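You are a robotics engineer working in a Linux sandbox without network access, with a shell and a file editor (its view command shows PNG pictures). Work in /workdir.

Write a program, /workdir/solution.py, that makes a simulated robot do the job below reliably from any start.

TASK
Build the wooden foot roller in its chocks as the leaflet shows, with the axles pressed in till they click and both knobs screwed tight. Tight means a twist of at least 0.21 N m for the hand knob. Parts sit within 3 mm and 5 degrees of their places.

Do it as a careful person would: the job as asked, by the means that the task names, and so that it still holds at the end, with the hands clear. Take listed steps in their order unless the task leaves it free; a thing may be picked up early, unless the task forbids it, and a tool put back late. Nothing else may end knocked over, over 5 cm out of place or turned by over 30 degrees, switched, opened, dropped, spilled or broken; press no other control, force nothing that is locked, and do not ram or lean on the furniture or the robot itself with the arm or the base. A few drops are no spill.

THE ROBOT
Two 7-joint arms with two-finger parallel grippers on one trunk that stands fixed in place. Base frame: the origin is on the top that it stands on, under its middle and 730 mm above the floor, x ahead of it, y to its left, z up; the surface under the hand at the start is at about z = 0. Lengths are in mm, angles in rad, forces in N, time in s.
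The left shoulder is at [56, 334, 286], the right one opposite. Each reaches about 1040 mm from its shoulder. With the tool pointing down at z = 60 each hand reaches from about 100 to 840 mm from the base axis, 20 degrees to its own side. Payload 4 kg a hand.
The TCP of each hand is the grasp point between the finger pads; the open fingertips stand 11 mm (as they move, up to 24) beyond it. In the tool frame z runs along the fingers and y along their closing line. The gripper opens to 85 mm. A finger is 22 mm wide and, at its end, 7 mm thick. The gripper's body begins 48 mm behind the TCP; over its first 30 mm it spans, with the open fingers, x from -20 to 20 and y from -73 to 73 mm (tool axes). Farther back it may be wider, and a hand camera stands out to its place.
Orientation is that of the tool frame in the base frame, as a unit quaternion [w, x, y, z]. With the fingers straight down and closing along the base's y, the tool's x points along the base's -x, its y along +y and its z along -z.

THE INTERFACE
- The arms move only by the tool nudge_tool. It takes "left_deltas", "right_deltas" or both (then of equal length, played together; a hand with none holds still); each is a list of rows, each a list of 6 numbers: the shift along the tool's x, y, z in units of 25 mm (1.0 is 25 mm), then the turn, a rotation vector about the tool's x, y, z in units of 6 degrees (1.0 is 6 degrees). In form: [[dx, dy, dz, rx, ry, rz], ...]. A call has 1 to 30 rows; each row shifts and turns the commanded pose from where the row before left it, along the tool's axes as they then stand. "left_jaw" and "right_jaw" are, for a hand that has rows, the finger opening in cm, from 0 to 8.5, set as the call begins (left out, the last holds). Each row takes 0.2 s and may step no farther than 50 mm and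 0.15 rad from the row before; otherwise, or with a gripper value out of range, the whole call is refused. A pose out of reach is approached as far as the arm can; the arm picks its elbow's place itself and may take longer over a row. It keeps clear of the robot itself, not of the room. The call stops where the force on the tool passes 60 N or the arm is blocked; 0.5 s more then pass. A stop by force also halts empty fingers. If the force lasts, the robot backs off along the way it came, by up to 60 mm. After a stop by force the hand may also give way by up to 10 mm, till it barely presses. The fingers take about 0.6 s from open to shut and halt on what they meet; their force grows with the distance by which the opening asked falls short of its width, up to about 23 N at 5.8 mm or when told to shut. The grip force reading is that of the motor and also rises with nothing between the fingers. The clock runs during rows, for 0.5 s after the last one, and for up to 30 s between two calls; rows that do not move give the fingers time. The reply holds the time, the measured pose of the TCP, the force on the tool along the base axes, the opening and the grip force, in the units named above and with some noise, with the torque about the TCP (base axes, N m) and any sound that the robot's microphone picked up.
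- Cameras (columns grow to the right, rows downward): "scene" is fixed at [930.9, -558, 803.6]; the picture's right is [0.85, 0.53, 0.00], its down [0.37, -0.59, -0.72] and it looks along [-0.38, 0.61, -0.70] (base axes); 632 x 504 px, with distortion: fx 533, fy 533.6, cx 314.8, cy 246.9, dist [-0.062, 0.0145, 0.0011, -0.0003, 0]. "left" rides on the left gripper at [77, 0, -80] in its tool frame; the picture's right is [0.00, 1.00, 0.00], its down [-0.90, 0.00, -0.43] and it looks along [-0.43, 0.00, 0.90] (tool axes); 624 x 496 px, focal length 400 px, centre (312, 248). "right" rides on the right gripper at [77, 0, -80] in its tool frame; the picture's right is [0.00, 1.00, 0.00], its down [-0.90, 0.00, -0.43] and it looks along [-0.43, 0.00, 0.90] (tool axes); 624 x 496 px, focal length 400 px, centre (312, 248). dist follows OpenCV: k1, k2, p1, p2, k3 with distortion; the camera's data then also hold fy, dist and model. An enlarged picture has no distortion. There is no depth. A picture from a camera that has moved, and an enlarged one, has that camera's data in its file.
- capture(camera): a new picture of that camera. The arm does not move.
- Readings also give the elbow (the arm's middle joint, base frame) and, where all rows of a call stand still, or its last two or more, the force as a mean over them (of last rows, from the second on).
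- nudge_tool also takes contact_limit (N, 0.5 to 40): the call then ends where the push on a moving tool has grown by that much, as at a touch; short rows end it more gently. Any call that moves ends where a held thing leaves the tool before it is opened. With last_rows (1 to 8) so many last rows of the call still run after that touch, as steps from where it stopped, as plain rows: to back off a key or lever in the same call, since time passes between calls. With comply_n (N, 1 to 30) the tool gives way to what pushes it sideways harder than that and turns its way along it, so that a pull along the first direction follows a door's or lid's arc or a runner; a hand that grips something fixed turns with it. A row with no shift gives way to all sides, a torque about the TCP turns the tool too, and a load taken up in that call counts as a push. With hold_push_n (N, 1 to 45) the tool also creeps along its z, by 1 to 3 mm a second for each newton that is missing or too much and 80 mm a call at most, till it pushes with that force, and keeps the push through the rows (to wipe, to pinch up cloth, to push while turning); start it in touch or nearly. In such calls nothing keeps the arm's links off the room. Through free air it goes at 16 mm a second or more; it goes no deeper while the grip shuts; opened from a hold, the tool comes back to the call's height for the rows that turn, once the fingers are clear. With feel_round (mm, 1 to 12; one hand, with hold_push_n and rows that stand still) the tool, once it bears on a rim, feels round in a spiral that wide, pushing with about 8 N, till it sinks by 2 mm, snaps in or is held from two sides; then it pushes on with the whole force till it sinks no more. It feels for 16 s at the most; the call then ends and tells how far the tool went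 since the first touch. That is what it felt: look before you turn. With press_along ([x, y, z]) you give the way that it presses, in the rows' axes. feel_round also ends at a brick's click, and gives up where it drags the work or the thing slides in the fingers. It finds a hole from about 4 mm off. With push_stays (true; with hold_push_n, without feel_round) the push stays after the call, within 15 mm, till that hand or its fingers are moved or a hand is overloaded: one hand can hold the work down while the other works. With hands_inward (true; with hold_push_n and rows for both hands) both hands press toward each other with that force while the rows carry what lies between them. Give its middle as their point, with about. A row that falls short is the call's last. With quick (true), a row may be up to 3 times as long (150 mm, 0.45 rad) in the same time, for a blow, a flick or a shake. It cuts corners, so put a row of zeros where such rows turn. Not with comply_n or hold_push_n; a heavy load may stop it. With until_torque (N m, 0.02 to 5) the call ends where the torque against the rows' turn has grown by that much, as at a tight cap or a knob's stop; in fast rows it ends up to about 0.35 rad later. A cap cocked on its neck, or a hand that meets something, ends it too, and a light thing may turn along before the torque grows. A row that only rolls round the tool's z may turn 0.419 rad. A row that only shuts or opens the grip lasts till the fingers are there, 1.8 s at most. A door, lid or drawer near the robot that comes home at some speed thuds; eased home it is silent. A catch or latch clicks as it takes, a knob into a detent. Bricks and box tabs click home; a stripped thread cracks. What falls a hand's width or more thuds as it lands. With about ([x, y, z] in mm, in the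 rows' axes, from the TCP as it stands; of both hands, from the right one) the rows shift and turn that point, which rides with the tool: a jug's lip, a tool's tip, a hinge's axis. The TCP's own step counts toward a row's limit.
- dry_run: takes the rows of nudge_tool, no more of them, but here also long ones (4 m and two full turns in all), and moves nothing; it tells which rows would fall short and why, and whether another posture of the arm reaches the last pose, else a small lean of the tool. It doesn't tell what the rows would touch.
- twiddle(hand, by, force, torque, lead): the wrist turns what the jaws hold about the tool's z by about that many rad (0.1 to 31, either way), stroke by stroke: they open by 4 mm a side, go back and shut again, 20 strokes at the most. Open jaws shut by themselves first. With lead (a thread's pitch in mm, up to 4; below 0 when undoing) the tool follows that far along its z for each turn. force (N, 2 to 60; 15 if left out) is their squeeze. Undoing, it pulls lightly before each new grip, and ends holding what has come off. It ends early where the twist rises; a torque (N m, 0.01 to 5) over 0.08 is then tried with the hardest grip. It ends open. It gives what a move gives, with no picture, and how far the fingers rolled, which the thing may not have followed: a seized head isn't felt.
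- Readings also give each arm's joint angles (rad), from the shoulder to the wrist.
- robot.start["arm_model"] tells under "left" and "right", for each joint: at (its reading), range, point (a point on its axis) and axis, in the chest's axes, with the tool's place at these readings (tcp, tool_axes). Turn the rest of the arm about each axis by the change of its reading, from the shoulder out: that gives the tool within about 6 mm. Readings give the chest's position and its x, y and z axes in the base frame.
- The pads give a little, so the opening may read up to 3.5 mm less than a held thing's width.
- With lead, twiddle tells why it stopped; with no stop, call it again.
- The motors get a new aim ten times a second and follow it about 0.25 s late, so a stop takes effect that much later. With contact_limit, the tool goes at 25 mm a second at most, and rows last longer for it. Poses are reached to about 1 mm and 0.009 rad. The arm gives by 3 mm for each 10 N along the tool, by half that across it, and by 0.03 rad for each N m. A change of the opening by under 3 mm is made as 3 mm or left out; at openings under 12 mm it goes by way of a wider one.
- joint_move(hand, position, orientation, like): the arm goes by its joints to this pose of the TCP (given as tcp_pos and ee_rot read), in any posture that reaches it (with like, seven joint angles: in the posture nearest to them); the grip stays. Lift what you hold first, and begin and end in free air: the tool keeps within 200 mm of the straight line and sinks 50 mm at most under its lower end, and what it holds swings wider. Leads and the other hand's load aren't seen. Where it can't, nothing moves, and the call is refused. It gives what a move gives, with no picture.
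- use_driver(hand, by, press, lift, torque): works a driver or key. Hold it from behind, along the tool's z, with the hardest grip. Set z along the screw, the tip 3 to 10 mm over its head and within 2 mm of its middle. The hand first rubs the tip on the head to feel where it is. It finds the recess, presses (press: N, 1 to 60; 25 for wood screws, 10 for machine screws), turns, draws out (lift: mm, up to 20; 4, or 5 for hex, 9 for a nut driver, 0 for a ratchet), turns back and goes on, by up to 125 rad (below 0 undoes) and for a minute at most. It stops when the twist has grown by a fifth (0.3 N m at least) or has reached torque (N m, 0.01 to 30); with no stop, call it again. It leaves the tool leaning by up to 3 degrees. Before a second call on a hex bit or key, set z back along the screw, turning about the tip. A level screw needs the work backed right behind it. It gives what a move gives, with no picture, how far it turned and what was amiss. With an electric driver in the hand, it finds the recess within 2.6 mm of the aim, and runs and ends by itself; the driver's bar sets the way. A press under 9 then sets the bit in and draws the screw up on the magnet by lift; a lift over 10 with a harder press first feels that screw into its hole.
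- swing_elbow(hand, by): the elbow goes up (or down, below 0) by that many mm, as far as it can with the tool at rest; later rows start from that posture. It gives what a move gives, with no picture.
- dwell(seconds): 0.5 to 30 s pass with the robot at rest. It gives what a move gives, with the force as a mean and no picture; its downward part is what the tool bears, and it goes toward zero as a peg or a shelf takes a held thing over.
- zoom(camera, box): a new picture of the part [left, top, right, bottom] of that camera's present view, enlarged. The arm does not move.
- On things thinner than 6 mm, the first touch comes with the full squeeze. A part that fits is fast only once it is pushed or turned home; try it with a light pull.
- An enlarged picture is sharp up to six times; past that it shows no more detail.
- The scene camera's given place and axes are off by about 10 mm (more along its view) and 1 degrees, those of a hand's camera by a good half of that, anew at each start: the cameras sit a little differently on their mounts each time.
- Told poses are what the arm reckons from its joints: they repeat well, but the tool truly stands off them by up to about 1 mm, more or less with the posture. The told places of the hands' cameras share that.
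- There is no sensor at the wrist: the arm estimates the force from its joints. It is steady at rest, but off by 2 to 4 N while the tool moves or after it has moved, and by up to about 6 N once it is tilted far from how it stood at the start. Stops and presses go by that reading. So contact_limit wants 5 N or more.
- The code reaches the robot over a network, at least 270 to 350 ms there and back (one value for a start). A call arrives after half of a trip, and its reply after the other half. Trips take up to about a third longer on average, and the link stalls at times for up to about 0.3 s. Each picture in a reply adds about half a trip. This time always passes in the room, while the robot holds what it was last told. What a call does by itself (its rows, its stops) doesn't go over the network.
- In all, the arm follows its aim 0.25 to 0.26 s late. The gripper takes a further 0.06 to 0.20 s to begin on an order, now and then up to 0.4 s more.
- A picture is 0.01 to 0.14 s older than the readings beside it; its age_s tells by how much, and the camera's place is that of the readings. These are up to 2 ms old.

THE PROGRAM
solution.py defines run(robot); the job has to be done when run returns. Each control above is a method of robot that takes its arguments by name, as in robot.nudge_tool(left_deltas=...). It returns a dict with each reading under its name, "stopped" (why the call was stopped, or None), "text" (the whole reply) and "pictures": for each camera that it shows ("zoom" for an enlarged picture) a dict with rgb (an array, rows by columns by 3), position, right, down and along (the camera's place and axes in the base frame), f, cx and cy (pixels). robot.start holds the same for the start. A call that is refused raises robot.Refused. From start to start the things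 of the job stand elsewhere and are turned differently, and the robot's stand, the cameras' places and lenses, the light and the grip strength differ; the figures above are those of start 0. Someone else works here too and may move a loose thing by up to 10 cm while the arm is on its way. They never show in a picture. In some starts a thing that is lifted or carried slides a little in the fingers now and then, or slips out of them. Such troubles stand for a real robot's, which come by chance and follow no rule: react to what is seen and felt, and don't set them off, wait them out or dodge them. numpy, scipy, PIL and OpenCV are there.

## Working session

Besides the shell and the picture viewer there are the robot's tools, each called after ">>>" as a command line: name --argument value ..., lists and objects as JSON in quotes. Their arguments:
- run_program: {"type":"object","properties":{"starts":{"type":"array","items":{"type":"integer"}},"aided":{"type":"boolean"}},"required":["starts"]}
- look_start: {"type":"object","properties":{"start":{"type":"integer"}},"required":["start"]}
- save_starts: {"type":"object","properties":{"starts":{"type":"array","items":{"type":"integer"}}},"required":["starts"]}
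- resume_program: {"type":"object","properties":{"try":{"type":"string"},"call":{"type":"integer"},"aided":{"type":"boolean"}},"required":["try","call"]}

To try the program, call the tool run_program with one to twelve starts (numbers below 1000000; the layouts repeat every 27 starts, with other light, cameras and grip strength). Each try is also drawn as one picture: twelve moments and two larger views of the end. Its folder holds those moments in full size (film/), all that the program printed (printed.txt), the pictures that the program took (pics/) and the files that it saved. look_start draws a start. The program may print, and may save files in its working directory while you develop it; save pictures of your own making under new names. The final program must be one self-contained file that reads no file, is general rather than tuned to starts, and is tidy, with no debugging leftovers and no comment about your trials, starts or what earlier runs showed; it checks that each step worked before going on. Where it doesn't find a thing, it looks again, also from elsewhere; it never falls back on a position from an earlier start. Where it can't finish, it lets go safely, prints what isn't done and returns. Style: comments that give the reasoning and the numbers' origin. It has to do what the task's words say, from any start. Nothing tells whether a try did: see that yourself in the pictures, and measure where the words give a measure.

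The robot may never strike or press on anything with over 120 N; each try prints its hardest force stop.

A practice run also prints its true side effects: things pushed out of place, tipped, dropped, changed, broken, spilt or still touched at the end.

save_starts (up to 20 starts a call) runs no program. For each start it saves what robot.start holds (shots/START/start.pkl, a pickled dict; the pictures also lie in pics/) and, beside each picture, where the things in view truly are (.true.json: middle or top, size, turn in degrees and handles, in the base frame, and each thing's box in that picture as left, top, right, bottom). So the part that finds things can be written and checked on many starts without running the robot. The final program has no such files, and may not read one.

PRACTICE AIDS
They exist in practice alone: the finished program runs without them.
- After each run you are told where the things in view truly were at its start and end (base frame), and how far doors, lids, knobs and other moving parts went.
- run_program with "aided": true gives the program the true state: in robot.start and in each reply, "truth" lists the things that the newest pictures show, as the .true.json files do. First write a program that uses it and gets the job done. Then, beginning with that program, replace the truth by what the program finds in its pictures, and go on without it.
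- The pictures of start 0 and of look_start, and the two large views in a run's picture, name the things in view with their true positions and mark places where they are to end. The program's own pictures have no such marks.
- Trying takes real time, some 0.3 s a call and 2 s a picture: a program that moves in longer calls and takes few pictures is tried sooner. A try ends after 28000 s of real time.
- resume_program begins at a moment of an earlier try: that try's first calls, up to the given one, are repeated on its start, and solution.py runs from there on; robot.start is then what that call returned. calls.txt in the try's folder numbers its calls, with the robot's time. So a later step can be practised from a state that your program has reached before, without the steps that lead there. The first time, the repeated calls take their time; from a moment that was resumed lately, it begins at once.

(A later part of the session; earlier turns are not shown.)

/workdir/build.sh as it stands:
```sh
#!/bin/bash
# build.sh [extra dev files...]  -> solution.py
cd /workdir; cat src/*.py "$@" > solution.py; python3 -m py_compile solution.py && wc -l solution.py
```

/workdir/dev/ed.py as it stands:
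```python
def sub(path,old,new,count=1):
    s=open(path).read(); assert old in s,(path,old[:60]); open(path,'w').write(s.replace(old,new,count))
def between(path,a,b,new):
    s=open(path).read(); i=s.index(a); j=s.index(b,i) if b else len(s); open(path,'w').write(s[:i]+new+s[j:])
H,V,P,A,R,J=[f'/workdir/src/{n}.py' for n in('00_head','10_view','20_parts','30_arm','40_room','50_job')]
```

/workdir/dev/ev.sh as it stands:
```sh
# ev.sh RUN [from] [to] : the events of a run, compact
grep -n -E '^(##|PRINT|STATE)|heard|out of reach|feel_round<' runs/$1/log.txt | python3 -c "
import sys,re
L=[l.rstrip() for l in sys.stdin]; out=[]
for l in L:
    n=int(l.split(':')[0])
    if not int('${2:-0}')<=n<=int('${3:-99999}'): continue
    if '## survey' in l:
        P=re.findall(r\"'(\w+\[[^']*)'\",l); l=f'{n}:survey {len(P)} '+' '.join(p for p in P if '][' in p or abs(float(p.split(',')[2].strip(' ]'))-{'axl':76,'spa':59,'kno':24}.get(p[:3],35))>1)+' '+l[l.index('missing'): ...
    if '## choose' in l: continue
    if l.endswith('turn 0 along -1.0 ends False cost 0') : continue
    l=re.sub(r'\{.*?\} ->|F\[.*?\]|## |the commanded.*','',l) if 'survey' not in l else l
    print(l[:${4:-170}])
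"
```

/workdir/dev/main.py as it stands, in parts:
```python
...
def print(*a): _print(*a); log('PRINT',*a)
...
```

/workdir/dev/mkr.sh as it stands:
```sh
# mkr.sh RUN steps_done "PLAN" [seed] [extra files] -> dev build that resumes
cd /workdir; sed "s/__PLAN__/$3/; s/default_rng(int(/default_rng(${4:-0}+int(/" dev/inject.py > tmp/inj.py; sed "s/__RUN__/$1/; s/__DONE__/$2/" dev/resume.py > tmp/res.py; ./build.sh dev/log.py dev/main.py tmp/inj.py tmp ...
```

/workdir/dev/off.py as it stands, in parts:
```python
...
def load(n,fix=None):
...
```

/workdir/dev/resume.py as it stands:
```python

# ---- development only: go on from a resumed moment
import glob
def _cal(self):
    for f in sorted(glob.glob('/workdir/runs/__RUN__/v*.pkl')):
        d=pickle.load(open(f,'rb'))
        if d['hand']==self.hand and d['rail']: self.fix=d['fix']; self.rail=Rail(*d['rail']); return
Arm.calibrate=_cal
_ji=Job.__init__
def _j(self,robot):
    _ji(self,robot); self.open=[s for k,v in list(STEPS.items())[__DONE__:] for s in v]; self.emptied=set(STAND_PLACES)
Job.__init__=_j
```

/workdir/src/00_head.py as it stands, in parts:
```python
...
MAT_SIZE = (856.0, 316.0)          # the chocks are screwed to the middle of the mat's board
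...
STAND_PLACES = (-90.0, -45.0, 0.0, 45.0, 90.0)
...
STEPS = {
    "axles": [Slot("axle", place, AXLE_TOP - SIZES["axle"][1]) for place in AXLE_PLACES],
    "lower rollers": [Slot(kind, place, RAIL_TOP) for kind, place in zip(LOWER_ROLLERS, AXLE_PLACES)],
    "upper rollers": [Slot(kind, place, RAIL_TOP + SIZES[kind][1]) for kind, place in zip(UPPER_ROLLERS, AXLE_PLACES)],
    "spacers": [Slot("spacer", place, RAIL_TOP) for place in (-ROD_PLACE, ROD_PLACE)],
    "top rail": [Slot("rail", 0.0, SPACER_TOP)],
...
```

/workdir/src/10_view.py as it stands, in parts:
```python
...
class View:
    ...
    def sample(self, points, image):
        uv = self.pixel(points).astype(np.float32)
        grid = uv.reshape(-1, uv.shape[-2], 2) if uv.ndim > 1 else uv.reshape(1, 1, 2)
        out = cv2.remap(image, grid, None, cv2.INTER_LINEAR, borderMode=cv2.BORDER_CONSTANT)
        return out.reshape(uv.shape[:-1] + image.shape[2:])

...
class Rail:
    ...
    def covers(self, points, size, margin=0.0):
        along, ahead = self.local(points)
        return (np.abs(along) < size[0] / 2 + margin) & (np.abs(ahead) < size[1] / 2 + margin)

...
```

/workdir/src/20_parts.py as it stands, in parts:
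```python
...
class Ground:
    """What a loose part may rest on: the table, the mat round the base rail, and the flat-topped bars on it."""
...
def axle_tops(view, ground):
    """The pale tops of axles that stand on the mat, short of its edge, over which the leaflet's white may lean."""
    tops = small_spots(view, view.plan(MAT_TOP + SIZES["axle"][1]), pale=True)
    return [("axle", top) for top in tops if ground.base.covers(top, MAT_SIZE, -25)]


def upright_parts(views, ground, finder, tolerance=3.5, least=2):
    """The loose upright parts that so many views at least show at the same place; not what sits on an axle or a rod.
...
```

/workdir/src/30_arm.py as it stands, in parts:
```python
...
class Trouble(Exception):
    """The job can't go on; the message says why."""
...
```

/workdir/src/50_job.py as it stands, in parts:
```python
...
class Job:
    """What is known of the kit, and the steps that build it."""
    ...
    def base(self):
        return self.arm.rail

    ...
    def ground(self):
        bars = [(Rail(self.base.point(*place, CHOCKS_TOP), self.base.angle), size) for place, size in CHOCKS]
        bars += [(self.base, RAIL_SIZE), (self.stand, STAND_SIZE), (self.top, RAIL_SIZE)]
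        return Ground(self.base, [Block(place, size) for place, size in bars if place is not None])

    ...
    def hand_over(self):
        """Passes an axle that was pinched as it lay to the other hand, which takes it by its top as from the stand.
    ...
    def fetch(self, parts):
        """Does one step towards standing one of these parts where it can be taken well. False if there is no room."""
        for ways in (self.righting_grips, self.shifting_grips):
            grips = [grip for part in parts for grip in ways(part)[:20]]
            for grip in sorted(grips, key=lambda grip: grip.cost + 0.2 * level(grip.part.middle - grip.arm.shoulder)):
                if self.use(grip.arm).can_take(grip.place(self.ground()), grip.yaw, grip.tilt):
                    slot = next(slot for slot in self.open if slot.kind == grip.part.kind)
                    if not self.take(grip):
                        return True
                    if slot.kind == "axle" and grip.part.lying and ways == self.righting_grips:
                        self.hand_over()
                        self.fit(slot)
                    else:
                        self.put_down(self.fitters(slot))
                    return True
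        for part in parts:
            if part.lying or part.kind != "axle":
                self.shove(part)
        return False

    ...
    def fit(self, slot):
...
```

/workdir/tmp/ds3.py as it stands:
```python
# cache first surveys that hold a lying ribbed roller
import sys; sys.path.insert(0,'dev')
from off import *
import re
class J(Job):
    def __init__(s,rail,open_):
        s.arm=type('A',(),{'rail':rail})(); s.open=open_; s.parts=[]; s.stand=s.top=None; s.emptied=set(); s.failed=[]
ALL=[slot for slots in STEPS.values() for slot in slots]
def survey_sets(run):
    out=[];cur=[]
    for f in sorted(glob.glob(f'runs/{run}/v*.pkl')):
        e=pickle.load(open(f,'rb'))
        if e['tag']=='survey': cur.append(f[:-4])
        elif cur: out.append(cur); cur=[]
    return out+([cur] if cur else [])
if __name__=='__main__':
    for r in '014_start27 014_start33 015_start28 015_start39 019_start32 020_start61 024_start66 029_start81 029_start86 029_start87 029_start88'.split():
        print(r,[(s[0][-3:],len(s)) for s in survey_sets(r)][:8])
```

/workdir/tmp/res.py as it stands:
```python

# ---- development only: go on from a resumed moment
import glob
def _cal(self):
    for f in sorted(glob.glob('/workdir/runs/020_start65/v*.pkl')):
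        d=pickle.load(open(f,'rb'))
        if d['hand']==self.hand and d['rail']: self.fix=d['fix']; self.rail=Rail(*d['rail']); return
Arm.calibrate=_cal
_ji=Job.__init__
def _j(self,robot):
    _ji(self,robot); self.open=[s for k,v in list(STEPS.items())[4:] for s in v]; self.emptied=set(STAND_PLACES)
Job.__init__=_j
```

```bash
cd /workdir; cat > tmp/p.py <<'E'
from ed import *
sub(P,'''    return [("axle", top) for top in tops if ground.base.covers(top, MAT_SIZE, -25)]
''','''    return [("axle", top) for top in tops
            if ground.base.covers(top, MAT_SIZE, -25) and view.sample(top, view.rgb)[2] > 1.1 * view.light]
''')
sub('dev/resume.py',"self.open=[s for k,v in list(STEPS.items())[__DONE__:] for s in v]; self.emptied=set(STAND_PLACES)","self.open=self.open[__DONE__:]; self.emptied=set(STAND_PLACES) if __DONE__>=5 else set()")
E
PYTHONPATH=dev python3 tmp/p.py; cat > tmp/at4.py <<'E'
import sys; sys.path.insert(0,'dev'); sys.path.insert(0,'tmp')
from ds3 import *
for r,a in (('029_start92',52),('029_start92',84),('029_start92',114),('029_start92',144),('029_start103',31),('029_start103',63),('029_start103',93),('020_start74',55)):
    vs=[load(f'runs/{r}/v{i:03d}') for i in range(a,a+30)]; g=Ground(vs[-1].rail,[])
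    print(r,a,[[a.middle.round().tolist() for a in upright_parts(w,g,axle_tops,least=3)] for w in (vs[:10],vs)],flush=True)
E
python3 tmp/at4.py; cat dev/main.py; cat > dev/stop.py <<'E'


# ---- development only: stop after a step
_adv0=Job.advance
def _adv(self,slots):
    if slots[0].kind!='axle': raise Trouble('dev stop')
    return _adv0(self,slots)
Job.advance=_adv
E
./build.sh dev/log.py dev/main.py && python3 dev/mock.py 7 1 0.02 0.01 | tail -8; sed -n 120,130p runs/029_start103/calls.txt;  sed -n 165,172p runs/029_start92/calls.txt
```

```text
029_start92 52 [[[477.0, -124.0, 72.0]], [[477.0, -124.0, 72.0], [439.0, -188.0, 72.0]]]
029_start92 84 [[[477.0, -118.0, 72.0]], [[477.0, -118.0, 72.0]]]
029_start92 114 [[], [[478.0, -118.0, 72.0]]]
029_start92 144 [[[477.0, -118.0, 72.0]], [[477.0, -118.0, 72.0]]]
029_start103 31 [[[478.0, -217.0, 72.0], [437.0, -287.0, 72.0]], [[439.0, -287.0, 72.0], [477.0, -217.0, 72.0]]]
029_start103 63 [[[477.0, -217.0, 72.0]], [[477.0, -217.0, 72.0]]]
029_start103 93 [[], [[478.0, -217.0, 72.0]]]
020_start74 55 [[], []]

_run=run
_print=print
def print(*a): _print(*a); log('PRINT',*a)
def _wrap(name,show):
    f=getattr(Job,name)
    def g(self,*a,**k):
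        r=f(self,*a,**k); log('##',name,show(self,r,*a)); return r
    setattr(Job,name,g)
_pp=lambda p:f"{p.kind}{p.middle.round(1).tolist()}{'' if p.upright else p.axis.round(2).tolist()}"
_wrap('survey',lambda s,r,*a:f"{[_pp(p) for p in s.parts]} stand {s.stand and (s.stand.middle.round(1),s.stand.angle)} top {s.top and (s.top.middle.round(1),s.top.angle)} missing {dict(s.missing())}")
_wrap('choose',lambda s,r,*a:r and f"{r[0].arm.hand} {_pp(r[0].part)} cost {r[0].cost:.0f} yaw {r[0].yaw} {r[1]}")
_wrap('sight',lambda s,r,p:_pp(p))
_wrap('take',lambda s,r,g:f"{r} {g.arm.hand} yaw {g.yaw:.0f} tilt {g.tilt} turn {g.turn} along {g.along} ends {g.by_ends} cost {g.cost:.0f} load {s.arm.load and s.arm.load.middle.round(1)}")
_wrap('is_down',lambda s,r,*a:f'{r} {s.arm.pos[2]-fingertip(0):.1f}')
_th=Job.tap_home
def _t2(self,target,depth,end):
    arm=self.arm; t=arm.touches; H=[]; kind=arm.load.kind
    def t3(*a,**k):
        r=t(*a,**k); H.append(f'{arm.pos[2]-target[2]:.0f}'+'~'*(not r)); return r
    arm.touches=t3
    try: return _th(self,target,depth,end)
    finally: del arm.touches; log('## taps',kind,*H,(arm.pos-target).round(1)[:2])
Job.tap_home=_t2
_wrap('twist',lambda s,r:r)
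_wrap('put_down',lambda s,r,*a:_pp(s.parts[-1]))
def run(robot):
    _run(_Rob(robot))
1823 solution.py
Setback: the fingers shut to 0 mm where 20 were expected.
  take right spacer yaw -63 tilt 38 turn 0 along -20  cost 69
  put spacer [-253.   17.] 12 [ 0. -1. -0.]
  take right spacer yaw -90 tilt 45 turn -90 along 0.0  cost 34
  put spacer [-253.   17.] 49 [-0. -0.  1.]
  put knob [272. -83.] 14 [0. 0. 1.]
The foot roller is built.
714 calls /tmp/tmp1y5snxgc
120 225.5 s nudge_tool
121 227.9 s nudge_tool
122 229.7 s nudge_tool
123 231.7 s nudge_tool
124 232.1 s capture
125 233.4 s nudge_tool
126 234.6 s joint_move
127 236.4 s nudge_tool
128 237.9 s nudge_tool
129 241.9 s joint_move
130 243.7 s nudge_tool
165 293.0 s nudge_tool
166 295.1 s nudge_tool
167 296.9 s nudge_tool
168 298.9 s nudge_tool
169 299.3 s capture
170 300.6 s nudge_tool
171 303.1 s joint_move
172 305.1 s nudge_tool
```

```bash
cd /workdir; bash dev/mkr.sh 029_start103 3 "{}" 0 dev/stop.py
```

```text
1868 solution.py
```

>>> resume_program --try "029_start103" --call 126 --aided true

```text
start 103: the program crashed; ended at 235 s after 0 calls; force stops 0; side effects: none; picture: runs/030_start103/film.png
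truly, at the start (base frame, mm): ribbed roller middle [602.0, -98.0, 35.0], turned 153.0 degrees; studded roller middle [484.0, 185.0, 35.0], turned -4.0 degrees; waisted roller middle [478.0, 119.0, 35.0], turned -180.0 degrees; studded roller middle [390.0, -334.0, 35.0], turned 42.0 degrees; ribbed roller middle [617.0, 308.0, 35.0], turned 153.0 degrees; studded roller middle [336.0, -338.0, 23.0], turned 73.0 degrees; ribbed roller middle [658.0, -104.0, 35.0], turned 68.0 degrees; waisted roller middle [499.0, -325.0, 35.0], turned -5.0 degrees; ribbed roller middle [607.0, 138.0, 35.0], turned 81.0 degrees; studded roller middle [609.0, 243.0, 35.0], turned -110.0 degrees; spacer middle [633.0, -195.0, 59.0], turned 90.0 degrees; spacer middle [633.0, 45.0, 59.0], turned 90.0 degrees; side rail with holes middle [423.0, -75.0, 20.0], turned 90.0 degrees; axle middle [438.0, -465.0, 76.0], turned 90.0 degrees; axle middle [438.0, -420.0, 76.0], turned 90.0 degrees; axle middle [438.0, -375.0, 76.0], turned 90.0 degrees
truly, at the end (base frame, mm): ribbed roller middle [602.0, -98.0, 35.0], turned 153.0 degrees; studded roller middle [484.0, 185.0, 35.0], turned -4.0 degrees; waisted roller middle [478.0, 119.0, 35.0], turned -180.0 degrees; studded roller middle [390.0, -334.0, 35.0], turned 42.0 degrees; ribbed roller middle [617.0, 308.0, 35.0], turned 153.0 degrees; studded roller middle [336.0, -338.0, 23.0], turned 73.0 degrees; ribbed roller middle [658.0, -104.0, 35.0], turned 68.0 degrees; waisted roller middle [499.0, -325.0, 35.0], turned -5.0 degrees; ribbed roller middle [607.0, 138.0, 35.0], turned 81.0 degrees; studded roller middle [609.0, 243.0, 35.0], turned -110.0 degrees; spacer middle [633.0, -195.0, 59.0], turned 90.0 degrees; spacer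 middle [633.0, 45.0, 59.0], turned 90.0 degrees; side rail with holes middle [423.0, -75.0, 20.0], turned 90.0 degrees; axle middle [533.0, -155.0, 76.0], turned 90.0 degrees; axle middle [533.0, -115.0, 76.0], turned 90.0 degrees; axle middle [533.0, -75.0, 76.0], turned 90.0 degrees
Traceback (most recent call last):
  File "solution.py", line 1823, in run
    _run(_Rob(robot))
    ~~~~^^^^^^^^^^^^^
  File "solution.py", line 1741, in run
    job = Job(robot)
  File "solution.py", line 1859, in _j
    _ji(self,robot); self.open=self.open[3:]; self.emptied=set(STAND_PLACES) if __DONE__>=5 else set()
                                                                                ^^^^^^^^
NameError: name '__DONE__' is not defined. Did you mean: '__doc__'?
```

```bash
cd /workdir; sed -i 's|s/__DONE__/$2/|s/__DONE__/$2/g|' dev/mkr.sh; bash dev/mkr.sh 029_start103 3 "{}" 0 dev/stop.py; grep -c "__DONE__\|__RUN__\|__PLAN__" solution.py; ls runs | tail -3
```

```text
1868 solution.py
0
029_start88
029_start92
030_start103
```

>>> resume_program --try "029_start103" --call 126 --aided true

```text
start 103: the program ran to its end; ended at 574 s after 174 calls; force stops 0; side effects: none; picture: runs/031_start103/film.png
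truly, at the start (base frame, mm): ribbed roller middle [602.0, -98.0, 35.0], turned 153.0 degrees; studded roller middle [484.0, 185.0, 35.0], turned -4.0 degrees; waisted roller middle [478.0, 119.0, 35.0], turned -180.0 degrees; studded roller middle [390.0, -334.0, 35.0], turned 42.0 degrees; ribbed roller middle [617.0, 308.0, 35.0], turned 153.0 degrees; studded roller middle [336.0, -338.0, 23.0], turned 73.0 degrees; ribbed roller middle [658.0, -104.0, 35.0], turned 68.0 degrees; waisted roller middle [499.0, -325.0, 35.0], turned -5.0 degrees; ribbed roller middle [607.0, 138.0, 35.0], turned 81.0 degrees; studded roller middle [609.0, 243.0, 35.0], turned -110.0 degrees; spacer middle [633.0, -195.0, 59.0], turned 90.0 degrees; spacer middle [633.0, 45.0, 59.0], turned 90.0 degrees; side rail with holes middle [423.0, -75.0, 20.0], turned 90.0 degrees; axle middle [438.0, -465.0, 76.0], turned 90.0 degrees; axle middle [438.0, -420.0, 76.0], turned 90.0 degrees; axle middle [438.0, -375.0, 76.0], turned 90.0 degrees
truly, at the end (base frame, mm): ribbed roller middle [602.0, -98.0, 35.0], turned 153.0 degrees; studded roller middle [484.0, 185.0, 35.0], turned -4.0 degrees; waisted roller middle [478.0, 119.0, 35.0], turned -180.0 degrees; studded roller middle [390.0, -334.0, 35.0], turned 42.0 degrees; ribbed roller middle [617.0, 308.0, 35.0], turned 153.0 degrees; studded roller middle [336.0, -338.0, 23.0], turned 73.0 degrees; ribbed roller middle [658.0, -104.0, 35.0], turned 68.0 degrees; waisted roller middle [499.0, -325.0, 35.0], turned -5.0 degrees; ribbed roller middle [607.0, 138.0, 35.0], turned 81.0 degrees; studded roller middle [609.0, 243.0, 35.0], turned -110.0 degrees; spacer middle [633.0, -195.0, 59.0], turned 90.0 degrees; spacer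 middle [633.0, 45.0, 59.0], turned 90.0 degrees; side rail with holes middle [423.0, -75.0, 20.0], turned 90.0 degrees; axle middle [533.0, -156.0, 76.0], turned 90.0 degrees; axle middle [533.0, -116.0, 76.0], turned 90.0 degrees; axle middle [533.0, -76.0, 76.0], turned 90.0 degrees
Setback: the axle part is not where it was seen.
Not finished, as dev stop. Not done: lower rollers, upper rollers, spacers, top rail, knobs.
```

```bash
cd /workdir; bash dev/ev.sh 031_start103 0 9999 200
```

```text
26:survey 16 studded[336.4, -338.2, 23.0] axle[477.3, -216.8, 72.0] missing {}
30:sight axle[476.3, -215.8, 72.0]
36:take True left yaw 60 tilt 0 turn 0 along -1.0 ends False cost 26 load [-0.2 -0.  14.4]
42:put_down axle[522.0, 246.5, 57.3]
49:PRINT Setback: the axle part is not where it was seen.
117:survey 16 studded[336.3, -338.1, 23.0] axle[531.6, 259.3, 16.0][0.64, 0.77, 0.0] missing {}
122:sight axle[438.2, -285.8, 76.0]
129:take True right yaw -90 tilt 0 turn 0 along -1.0 ends False cost 25 load [ 0.6 -0.  14.1]
135:taps axle 0 [-0.1  0.4]
139:463.0 r rise<press_axle<fit   -> [533.3, -35.3, 90.2] y-90.0  gap 8.0 ['heard: snap']
148:sight axle[533.8, 260.5, 16.0][0.64, 0.77, 0.0]
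157:take True left yaw 50 tilt 0 turn 0 along -40 ends False cost 26 load [-39.9   0.   21.7]
174:taps axle -1 [0.2 0.1]
178:556.0 r rise<press_axle<fit   -> [533.5, 5.9, 89.5] y-90.0  gap 8.0 ['heard: snap']
181:PRINT Not finished, as dev stop. Not done: lower rollers, upper rollers, spacers, top rail, knobs.
```

```bash
cd /workdir; cat > tmp/p.py <<'E'
from ed import *
sub(J,'''                    if slot.kind == "axle" and grip.part.lying and ways == self.righting_grips:
                        self.hand_over()
                        self.fit(slot)
''','''                    if slot.kind == "axle" and ways == self.righting_grips and not grip.tilt:
                        if grip.part.lying:
                            self.hand_over()
                        self.fit(slot)
''')
E
PYTHONPATH=dev python3 tmp/p.py; awk 'length>128{print FILENAME":"FNR": "length}' src/*.py; ./build.sh dev/log.py dev/main.py && for a in "7 1 0.02 0.01" "19 2 0.02 0.02" "20 3 0 0.02"; do python3 dev/mock.py $a | tail -2; done; python3 - <<'E'
import os,re
used=sorted({int(d.split('start')[1]) for d in os.listdir('/workdir/runs')})
import collections
c=collections.Counter(int(d.split('start')[1])%27 for d in os.listdir('/workdir/runs') if int(d[:3])>=20)
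print(used); print([(l,c[l]) for l in range(27)])
E
```

```text
src/10_view.py:175: 129
src/20_parts.py:249: 129
src/20_parts.py:377: 132
src/50_job.py:115: 134
src/50_job.py:151: 131
src/50_job.py:249: 133
src/50_job.py:293: 140
src/50_job.py:317: 143
src/50_job.py:334: 136
1824 solution.py
The foot roller is built.
714 calls /tmp/tmp1qzcsgwq
The foot roller is built.
1283 calls /tmp/tmpjr3iu3my
The foot roller is built.
1363 calls /tmp/tmpg2aj8mw2
[2, 4, 27, 28, 29, 30, 32, 33, 34, 36, 37, 39, 40, 46, 47, 49, 51, 52, 55, 56, 58, 61, 62, 63, 64, 65, 66, 67, 68, 69, 70, 71, 72, 74, 75, 77, 80, 81, 84, 86, 87, 88, 92, 103, 106]
[(0, 1), (1, 1), (2, 1), (3, 1), (4, 1), (5, 1), (6, 1), (7, 2), (8, 1), (9, 1), (10, 2), (11, 4), (12, 1), (13, 1), (14, 1), (15, 2), (16, 1), (17, 1), (18, 1), (19, 2), (20, 1), (21, 1), (22, 3), (23, 1), (24, 4), (25, 2), (26, 1)]
```

```bash
cd /workdir; ./build.sh dev/log.py dev/main.py
```

```text
1824 solution.py
```

>>> run_program --starts '[115,127,128,111,119,122,117,133]' --aided true

```text
start 115: the program ran to its end; ended at 1481 s after 565 calls; force stops 0; side effects: none; picture: runs/032_start115/film.png
truly, at the start (base frame, mm): ribbed roller middle [332.0, -352.0, 15.0], turned -96.0 degrees; studded roller middle [460.0, 128.0, 35.0], turned 172.0 degrees; waisted roller middle [553.0, 307.0, 35.0], turned -42.0 degrees; studded roller middle [448.0, -231.0, 35.0], turned 47.0 degrees; ribbed roller middle [575.0, 198.0, 35.0], turned 115.0 degrees; studded roller middle [597.0, -128.0, 35.0], turned 104.0 degrees; ribbed roller middle [564.0, -357.0, 35.0], turned -20.0 degrees; waisted roller middle [390.0, -287.0, 35.0], turned -64.0 degrees; ribbed roller middle [628.0, 145.0, 35.0],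 turned 90.0 degrees; studded roller middle [457.0, 242.0, 35.0], turned -7.0 degrees; spacer middle [633.0, -195.0, 59.0], turned 90.0 degrees; spacer middle [633.0, 45.0, 59.0], turned 90.0 degrees; side rail with holes middle [415.0, -52.0, 20.0], turned 86.0 degrees; axle middle [438.0, -465.0, 76.0], turned 90.0 degrees; axle middle [438.0, -420.0, 76.0], turned 90.0 degrees; axle middle [438.0, -375.0, 76.0], turned 90.0 degrees
truly, at the end (base frame, mm): ribbed roller middle [533.0, -115.0, 97.0], turned -55.0 degrees; studded roller middle [533.0, -35.0, 51.0], turned 164.0 degrees; waisted roller middle [534.0, -75.0, 97.0], turned -2.0 degrees; studded roller middle [533.0, -115.0, 51.0], turned 57.0 degrees; ribbed roller middle [534.0, 4.0, 51.0], turned 121.0 degrees; studded roller middle [533.0, -155.0, 97.0], turned 23.0 degrees; ribbed roller middle [533.0, -155.0, 51.0], turned -15.0 degrees; waisted roller middle [533.0, -75.0, 51.0], turned 18.0 degrees; ribbed roller middle [533.0, -35.0, 97.0], turned 90.0 degrees; studded roller middle [534.0, 5.0, 97.0], turned -8.0 degrees; spacer middle [533.0, -198.0, 75.0], turned 89.0 degrees; spacer middle [534.0, 46.0, 75.0], turned 89.0 degrees; side rail with holes middle [533.0, -75.0, 130.0], turned 90.0 degrees; hand knob middle [533.0, -197.0, 150.0], turned 140.0 degrees; hand knob middle [533.0, 47.0, 150.0], turned -175.0 degrees; small yellow t-shirt middle [243.0, -479.0, 28.0], its own corners (two of the hem, then the upper outer ends) [[306.0, -497.0, 2.0], [277.0, -410.0, 2.0], [247.0, -383.0, 1.0], [287.0, -561.0, 1.0]], the middle of its top edge [143.0, -458.0, 2.0], 20% lying open
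The foot roller is built.

start 127: the program ran to its end; ended at 1569 s after 633 calls; force stops 0; side effects: none; picture: runs/032_start127/film.png
truly, at the start (base frame, mm): ribbed roller middle [608.0, -22.0, 35.0], turned 80.0 degrees; studded roller middle [605.0, 317.0, 35.0], turned 156.0 degrees; waisted roller middle [545.0, 182.0, 35.0], turned -168.0 degrees; studded roller middle [680.0, -216.0, 35.0], turned -90.0 degrees; ribbed roller middle [446.0, 234.0, 35.0], turned -21.0 degrees; studded roller middle [627.0, -387.0, 35.0], turned -173.0 degrees; ribbed roller middle [678.0, -318.0, 35.0], turned 75.0 degrees; waisted roller middle [334.0, -380.0, 15.0], turned 84.0 degrees; ribbed roller middle [618.0, 240.0, 35.0], turned 99.0 degrees; studded roller middle [553.0, 265.0, 35.0], turned 90.0 degrees; spacer middle [633.0, -145.0, 59.0], turned 90.0 degrees; spacer middle [633.0, 95.0, 59.0], turned 90.0 degrees; side rail with holes middle [423.0, -25.0, 20.0], turned 90.0 degrees; axle middle [438.0, -415.0, 76.0], turned 90.0 degrees; axle middle [438.0, -370.0, 76.0], turned 90.0 degrees; axle middle [438.0, -325.0, 76.0], turned 90.0 degrees
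truly, at the end (base frame, mm): ribbed roller middle [534.0, 55.0, 51.0], turned 137.0 degrees; studded roller middle [533.0, 15.0, 51.0], turned 167.0 degrees; waisted roller middle [533.0, -24.0, 51.0], turned -122.0 degrees; studded roller middle [533.0, -104.0, 97.0], turned -90.0 degrees; ribbed roller middle [533.0, -65.0, 97.0], turned -21.0 degrees; studded roller middle [533.0, -64.0, 51.0], turned -166.0 degrees; ribbed roller middle [533.0, -105.0, 51.0], turned 78.0 degrees; waisted roller middle [533.0, -24.0, 97.0], turned 113.0 degrees; ribbed roller middle [533.0, 15.0, 97.0], turned 97.0 degrees; studded roller middle [534.0, 55.0, 97.0], turned 80.0 degrees; spacer middle [532.0, -147.0, 75.0], turned 90.0 degrees; spacer middle [534.0, 97.0, 75.0], turned 89.0 degrees; side rail with holes middle [532.0, -25.0, 130.0], turned 90.0 degrees; hand knob middle [533.0, -147.0, 150.0], turned -124.0 degrees; hand knob middle [533.0, 97.0, 150.0], turned -154.0 degrees; small yellow t-shirt middle [243.0, -429.0, 28.0], its own corners (two of the hem, then the upper outer ends) [[306.0, -447.0, 2.0], [277.0, -360.0, 2.0], [247.0, -333.0, 1.0], [287.0, -511.0, 1.0]], the middle of its top edge [143.0, -408.0, 2.0], 20% lying open
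Setback: the fingers shut to 0 mm where 32 were expected.
Setback: the right arm was stopped.
The foot roller is built.

start 128: the program ran to its end; ended at 1350 s after 500 calls; force stops 0; side effects: none; picture: runs/032_start128/film.png
truly, at the start (base frame, mm): ribbed roller middle [673.0, -325.0, 35.0], turned 134.0 degrees; studded roller middle [595.0, 334.0, 35.0], turned -38.0 degrees; waisted roller middle [510.0, 240.0, 35.0], turned -85.0 degrees; studded roller middle [683.0, -186.0, 35.0], turned -87.0 degrees; ribbed roller middle [606.0, 395.0, 35.0], turned 82.0 degrees; studded roller middle [400.0, -246.0, 35.0], turned 150.0 degrees; ribbed roller middle [487.0, -282.0, 35.0], turned 153.0 degrees; waisted roller middle [719.0, -35.0, 15.0], turned -89.0 degrees; ribbed roller middle [600.0, 245.0, 35.0], turned -73.0 degrees; studded roller middle [505.0, 313.0, 35.0], turned 161.0 degrees; spacer middle [633.0, -95.0, 59.0], turned 90.0 degrees; spacer middle [633.0, 145.0, 59.0], turned 90.0 degrees; side rail with holes middle [440.0, 94.0, 20.0], turned -88.0 degrees; axle middle [438.0, -365.0, 76.0], turned 90.0 degrees; axle middle [438.0, -320.0, 76.0], turned 90.0 degrees; axle middle [438.0, -275.0, 76.0], turned 90.0 degrees
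truly, at the end (base frame, mm): ribbed roller middle [534.0, -55.0, 51.0], turned 126.0 degrees; studded roller middle [534.0, 65.0, 51.0], turned -40.0 degrees; waisted roller middle [534.0, 25.0, 51.0], turned -54.0 degrees; studded roller middle [534.0, -15.0, 51.0], turned -97.0 degrees; ribbed roller middle [534.0, 106.0, 51.0], turned 90.0 degrees; studded roller middle [533.0, -55.0, 97.0], turned -121.0 degrees; ribbed roller middle [534.0, -15.0, 97.0], turned -117.0 degrees; waisted roller middle [534.0, 25.0, 97.0], turned -162.0 degrees; ribbed roller middle [534.0, 65.0, 97.0], turned -74.0 degrees; studded roller middle [534.0, 105.0, 97.0], turned 150.0 degrees; spacer middle [533.0, -96.0, 75.0], turned 90.0 degrees; spacer middle [533.0, 147.0, 75.0], turned 90.0 degrees; side rail with holes middle [533.0, 26.0, 130.0], turned -90.0 degrees; hand knob middle [534.0, 147.0, 150.0], turned -32.0 degrees; hand knob middle [533.0, -97.0, 150.0], turned 77.0 degrees; small yellow t-shirt middle [243.0, -379.0, 28.0], its own corners (two of the hem, then the upper outer ends) [[306.0, -397.0, 2.0], [277.0, -310.0, 2.0], [247.0, -283.0, 1.0], [287.0, -461.0, 1.0]], the middle of its top edge [143.0, -358.0, 2.0], 20% lying open
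The foot roller is built.

start 111: the program ran to its end; ended at 1551 s after 729 calls; force stops 0; side effects: none; picture: runs/032_start111/film.png
truly, at the start (base frame, mm): ribbed roller middle [679.0, -8.0, 35.0], turned 95.0 degrees; studded roller middle [504.0, 211.0, 35.0], turned 95.0 degrees; waisted roller middle [570.0, 186.0, 35.0], turned 140.0 degrees; studded roller middle [638.0, -422.0, 35.0], turned -154.0 degrees; ribbed roller middle [508.0, 290.0, 35.0], turned 170.0 degrees; studded roller middle [333.0, -430.0, 15.0], turned -91.0 degrees; ribbed roller middle [627.0, -236.0, 35.0], turned -95.0 degrees; waisted roller middle [692.0, -186.0, 35.0], turned -53.0 degrees; ribbed roller middle [615.0, 129.0, 35.0], turned -7.0 degrees; studded roller middle [620.0, 266.0, 35.0], turned -100.0 degrees; spacer middle [633.0, -195.0, 59.0], turned 90.0 degrees; spacer middle [633.0, 45.0, 59.0], turned 90.0 degrees; side rail with holes middle [418.0, -102.0, 20.0], turned 82.0 degrees; axle middle [438.0, -465.0, 76.0], turned 90.0 degrees; axle middle [438.0, -420.0, 76.0], turned 90.0 degrees; axle middle [438.0, -375.0, 76.0], turned 90.0 degrees
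truly, at the end (base frame, mm): ribbed roller middle [533.0, 6.0, 51.0], turned 91.0 degrees; studded roller middle [533.0, 5.0, 97.0], turned 75.0 degrees; waisted roller middle [533.0, -75.0, 97.0], turned 137.0 degrees; studded roller middle [533.0, -115.0, 51.0], turned -165.0 degrees; ribbed roller middle [533.0, -35.0, 97.0], turned 170.0 degrees; studded roller middle [533.0, -154.0, 97.0], turned 178.0 degrees; ribbed roller middle [532.0, -155.0, 51.0], turned 96.0 degrees; waisted roller middle [533.0, -75.0, 51.0], turned -4.0 degrees; ribbed roller middle [533.0, -115.0, 97.0], turned -7.0 degrees; studded roller middle [533.0, -35.0, 51.0], turned -92.0 degrees; spacer middle [533.0, -196.0, 75.0], turned 90.0 degrees; spacer middle [533.0, 47.0, 75.0], turned 89.0 degrees; side rail with holes middle [533.0, -74.0, 130.0], turned 90.0 degrees; hand knob middle [533.0, -197.0, 150.0], turned -23.0 degrees; hand knob middle [533.0, 47.0, 150.0], turned 75.0 degrees; small yellow t-shirt middle [243.0, -479.0, 28.0], its own corners (two of the hem, then the upper outer ends) [[306.0, -497.0, 2.0], [277.0, -410.0, 2.0], [247.0, -383.0, 1.0], [287.0, -561.0, 1.0]], the middle of its top edge [143.0, -458.0, 2.0], 20% lying open
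Setback: the right arm was stopped.
Setback: the right arm was stopped.
Setback: the right arm was stopped.
Setback: the right arm was stopped.
Setback: the right arm fell short of a pose.
Setback: there is no free spot for the studded part.
Setback: there is no free spot for the studded part.
The foot roller is built.

start 119: the program ran to its end; ended at 1541 s after 608 calls; force stops 0; side effects: none; picture: runs/032_start119/film.png
truly, at the start (base frame, mm): ribbed roller middle [594.0, -185.0, 35.0], turned -168.0 degrees; studded roller middle [465.0, 399.0, 35.0], turned 18.0 degrees; waisted roller middle [613.0, 233.0, 35.0], turned -94.0 degrees; studded roller middle [329.0, -240.0, 15.0], turned -93.0 degrees; ribbed roller middle [627.0, 293.0, 35.0], turned 132.0 degrees; studded roller middle [489.0, -170.0, 35.0], turned 31.0 degrees; ribbed roller middle [666.0, -280.0, 35.0], turned 20.0 degrees; waisted roller middle [492.0, -276.0, 35.0], turned -119.0 degrees; ribbed roller middle [633.0, 376.0, 35.0], turned 22.0 degrees; studded roller middle [545.0, 375.0, 35.0], turned 14.0 degrees; spacer middle [633.0, -95.0, 59.0], turned 90.0 degrees; spacer middle [633.0, 145.0, 59.0], turned 90.0 degrees; side rail with holes middle [423.0, 25.0, 20.0], turned 90.0 degrees; axle middle [438.0, -365.0, 76.0], turned 90.0 degrees; axle middle [438.0, -320.0, 76.0], turned 90.0 degrees; axle middle [438.0, -275.0, 76.0], turned 90.0 degrees
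truly, at the end (base frame, mm): ribbed roller middle [533.0, -15.0, 97.0], turned -161.0 degrees; studded roller middle [533.0, 65.0, 51.0], turned 13.0 degrees; waisted roller middle [533.0, 24.0, 97.0], turned -91.0 degrees; studded roller middle [533.0, -56.0, 97.0], turned -90.0 degrees; ribbed roller middle [533.0, 64.0, 97.0], turned 128.0 degrees; studded roller middle [533.0, -16.0, 51.0], turned 92.0 degrees; ribbed roller middle [533.0, -56.0, 51.0], turned 14.0 degrees; waisted roller middle [533.0, 25.0, 51.0], turned -40.0 degrees; ribbed roller middle [533.0, 105.0, 51.0], turned 13.0 degrees; studded roller middle [534.0, 104.0, 97.0], turned 15.0 degrees; spacer middle [533.0, -97.0, 75.0], turned 90.0 degrees; spacer middle [533.0, 146.0, 75.0], turned 90.0 degrees; side rail with holes middle [533.0, 24.0, 130.0], turned 90.0 degrees; hand knob middle [533.0, -97.0, 150.0], turned 91.0 degrees; hand knob middle [534.0, 147.0, 150.0], turned 161.0 degrees; small yellow t-shirt middle [243.0, -379.0, 28.0], its own corners (two of the hem, then the upper outer ends) [[306.0, -397.0, 2.0], [277.0, -310.0, 2.0], [247.0, -283.0, 1.0], [287.0, -461.0, 1.0]], the middle of its top edge [143.0, -358.0, 2.0], 20% lying open
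Setback: the fingers shut to 0 mm where 32 were expected.
The foot roller is built.

start 122: the program ran to its end; ended at 1213 s after 418 calls; force stops 0; side effects: none; picture: runs/032_start122/film.png
truly, at the start (base frame, mm): ribbed roller middle [607.0, 33.0, 35.0], turned 24.0 degrees; studded roller middle [504.0, 323.0, 35.0], turned -155.0 degrees; waisted roller middle [553.0, 245.0, 35.0], turned 90.0 degrees; studded roller middle [487.0, -155.0, 35.0], turned 69.0 degrees; ribbed roller middle [500.0, 256.0, 35.0], turned -9.0 degrees; studded roller middle [665.0, 64.0, 35.0], turned 70.0 degrees; ribbed roller middle [381.0, -323.0, 35.0], turned 104.0 degrees; waisted roller middle [681.0, -111.0, 35.0], turned -60.0 degrees; ribbed roller middle [628.0, 245.0, 35.0], turned 90.0 degrees; studded roller middle [530.0, 408.0, 35.0], turned -56.0 degrees; spacer middle [633.0, -95.0, 59.0], turned 90.0 degrees; spacer middle [633.0, 145.0, 59.0], turned 90.0 degrees; side rail with holes middle [408.0, 50.0, 20.0], turned 85.0 degrees; axle middle [438.0, -365.0, 76.0], turned 90.0 degrees; axle middle [438.0, -320.0, 76.0], turned 90.0 degrees; axle middle [438.0, -275.0, 76.0], turned 90.0 degrees
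truly, at the end (base frame, mm): ribbed roller middle [534.0, 105.0, 51.0], turned 72.0 degrees; studded roller middle [534.0, 105.0, 97.0], turned -162.0 degrees; waisted roller middle [534.0, 25.0, 97.0], turned 40.0 degrees; studded roller middle [533.0, -16.0, 51.0], turned 109.0 degrees; ribbed roller middle [533.0, -16.0, 97.0], turned 11.0 degrees; ribbed roller middle [533.0, -55.0, 51.0], turned -166.0 degrees; waisted roller middle [533.0, 25.0, 51.0], turned -106.0 degrees; ribbed roller middle [534.0, 65.0, 97.0], turned 127.0 degrees; studded roller middle [533.0, 65.0, 51.0], turned -52.0 degrees; spacer middle [533.0, -97.0, 75.0], turned 89.0 degrees; spacer middle [534.0, 147.0, 75.0], turned 89.0 degrees; side rail with holes middle [533.0, 24.0, 130.0], turned 90.0 degrees; hand knob middle [533.0, -97.0, 150.0], turned 161.0 degrees; hand knob middle [533.0, 147.0, 150.0], turned -141.0 degrees; small yellow t-shirt middle [243.0, -379.0, 28.0], its own corners (two of the hem, then the upper outer ends) [[306.0, -397.0, 2.0], [277.0, -310.0, 2.0], [247.0, -283.0, 1.0], [287.0, -461.0, 1.0]], the middle of its top edge [143.0, -358.0, 2.0], 20% lying open
The foot roller is built.

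start 117: the program ran to its end; ended at 1391 s after 505 calls; force stops 0; side effects: none; picture: runs/032_start117/film.png
truly, at the start (base frame, mm): ribbed roller middle [681.0, -262.0, 35.0], turned -4.0 degrees; studded roller middle [620.0, 411.0, 35.0], turned -65.0 degrees; waisted roller middle [504.0, 243.0, 35.0], turned 168.0 degrees; studded roller middle [393.0, -262.0, 35.0], turned -16.0 degrees; ribbed roller middle [495.0, 403.0, 35.0], turned 143.0 degrees; studded roller middle [667.0, -187.0, 35.0], turned 126.0 degrees; ribbed roller middle [472.0, -278.0, 35.0], turned 5.0 degrees; waisted roller middle [682.0, -28.0, 35.0], turned 132.0 degrees; ribbed roller middle [438.0, 279.0, 35.0], turned -57.0 degrees; studded roller middle [577.0, 237.0, 35.0], turned -83.0 degrees; spacer middle [633.0, -95.0, 59.0], turned 90.0 degrees; spacer middle [633.0, 145.0, 59.0], turned 90.0 degrees; side rail with holes middle [447.0, 59.0, 20.0], turned -89.0 degrees; axle middle [438.0, -365.0, 76.0], turned 90.0 degrees; axle middle [438.0, -320.0, 76.0], turned 90.0 degrees; axle middle [438.0, -275.0, 76.0], turned 90.0 degrees
truly, at the end (base frame, mm): ribbed roller middle [532.0, -55.0, 51.0], turned 21.0 degrees; studded roller middle [533.0, 65.0, 51.0], turned -132.0 degrees; waisted roller middle [533.0, 25.0, 51.0], turned 108.0 degrees; studded roller middle [533.0, -55.0, 97.0], turned 74.0 degrees; ribbed roller middle [533.0, 105.0, 51.0], turned 143.0 degrees; studded roller middle [533.0, -15.0, 51.0], turned 126.0 degrees; ribbed roller middle [533.0, -15.0, 97.0], turned 5.0 degrees; waisted roller middle [533.0, 26.0, 97.0], turned 131.0 degrees; ribbed roller middle [534.0, 65.0, 97.0], turned -95.0 degrees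; studded roller middle [534.0, 105.0, 97.0], turned -103.0 degrees; spacer middle [533.0, -97.0, 75.0], turned 90.0 degrees; spacer middle [534.0, 147.0, 75.0], turned 89.0 degrees; side rail with holes middle [533.0, 24.0, 130.0], turned -91.0 degrees; hand knob middle [533.0, -97.0, 150.0], turned -35.0 degrees; hand knob middle [533.0, 147.0, 150.0], turned 55.0 degrees; small yellow t-shirt middle [243.0, -379.0, 28.0], its own corners (two of the hem, then the upper outer ends) [[306.0, -397.0, 2.0], [277.0, -310.0, 2.0], [247.0, -283.0, 1.0], [287.0, -461.0, 1.0]], the middle of its top edge [143.0, -358.0, 2.0], 20% lying open
Setback: the fingers shut to 0 mm where 32 were expected.
Setback: a part slipped out of the left hand.
The foot roller is built.

start 133: the program ran to its end; ended at 1274 s after 459 calls; force stops 0; side effects: none; picture: runs/032_start133/film.png
truly, at the start (base frame, mm): ribbed roller middle [608.0, -235.0, 35.0], turned -10.0 degrees; studded roller middle [501.0, 236.0, 35.0], turned 164.0 degrees; waisted roller middle [619.0, 305.0, 35.0], turned -83.0 degrees; studded roller middle [490.0, -286.0, 35.0], turned 60.0 degrees; ribbed roller middle [578.0, 246.0, 35.0], turned -71.0 degrees; studded roller middle [677.0, -425.0, 35.0], turned -13.0 degrees; ribbed roller middle [684.0, -105.0, 35.0], turned 19.0 degrees; waisted roller middle [688.0, -353.0, 35.0], turned 65.0 degrees; ribbed roller middle [555.0, 164.0, 35.0], turned 97.0 degrees; studded roller middle [615.0, 174.0, 35.0], turned -171.0 degrees; spacer middle [633.0, -195.0, 59.0], turned 90.0 degrees; spacer middle [633.0, 45.0, 59.0], turned 90.0 degrees; side rail with holes middle [440.0, -19.0, 20.0], turned 76.0 degrees; axle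 middle [438.0, -465.0, 76.0], turned 90.0 degrees; axle middle [438.0, -420.0, 76.0], turned 90.0 degrees; axle middle [438.0, -375.0, 76.0], turned 90.0 degrees
truly, at the end (base frame, mm): ribbed roller middle [533.0, -116.0, 97.0], turned 51.0 degrees; studded roller middle [533.0, -35.0, 51.0], turned -148.0 degrees; waisted roller middle [534.0, -75.0, 97.0], turned -84.0 degrees; studded roller middle [532.0, -155.0, 97.0], turned 139.0 degrees; ribbed roller middle [534.0, 5.0, 51.0], turned -79.0 degrees; studded roller middle [533.0, -116.0, 51.0], turned -23.0 degrees; ribbed roller middle [532.0, -155.0, 51.0], turned 13.0 degrees; waisted roller middle [533.0, -75.0, 51.0], turned 57.0 degrees; ribbed roller middle [533.0, -36.0, 97.0], turned 96.0 degrees; studded roller middle [534.0, 5.0, 97.0], turned -129.0 degrees; spacer middle [533.0, -197.0, 75.0], turned 89.0 degrees; spacer middle [534.0, 47.0, 75.0], turned 90.0 degrees; side rail with holes middle [533.0, -75.0, 130.0], turned 89.0 degrees; hand knob middle [533.0, -197.0, 150.0], turned -49.0 degrees; hand knob middle [534.0, 47.0, 150.0], turned -59.0 degrees; small yellow t-shirt middle [243.0, -479.0, 28.0], its own corners (two of the hem, then the upper outer ends) [[306.0, -497.0, 2.0], [277.0, -410.0, 2.0], [247.0, -383.0, 1.0], [287.0, -561.0, 1.0]], the middle of its top edge [143.0, -458.0, 2.0], 20% lying open
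Setback: the fingers shut to 0 mm where 32 were expected.
The foot roller is built.
```

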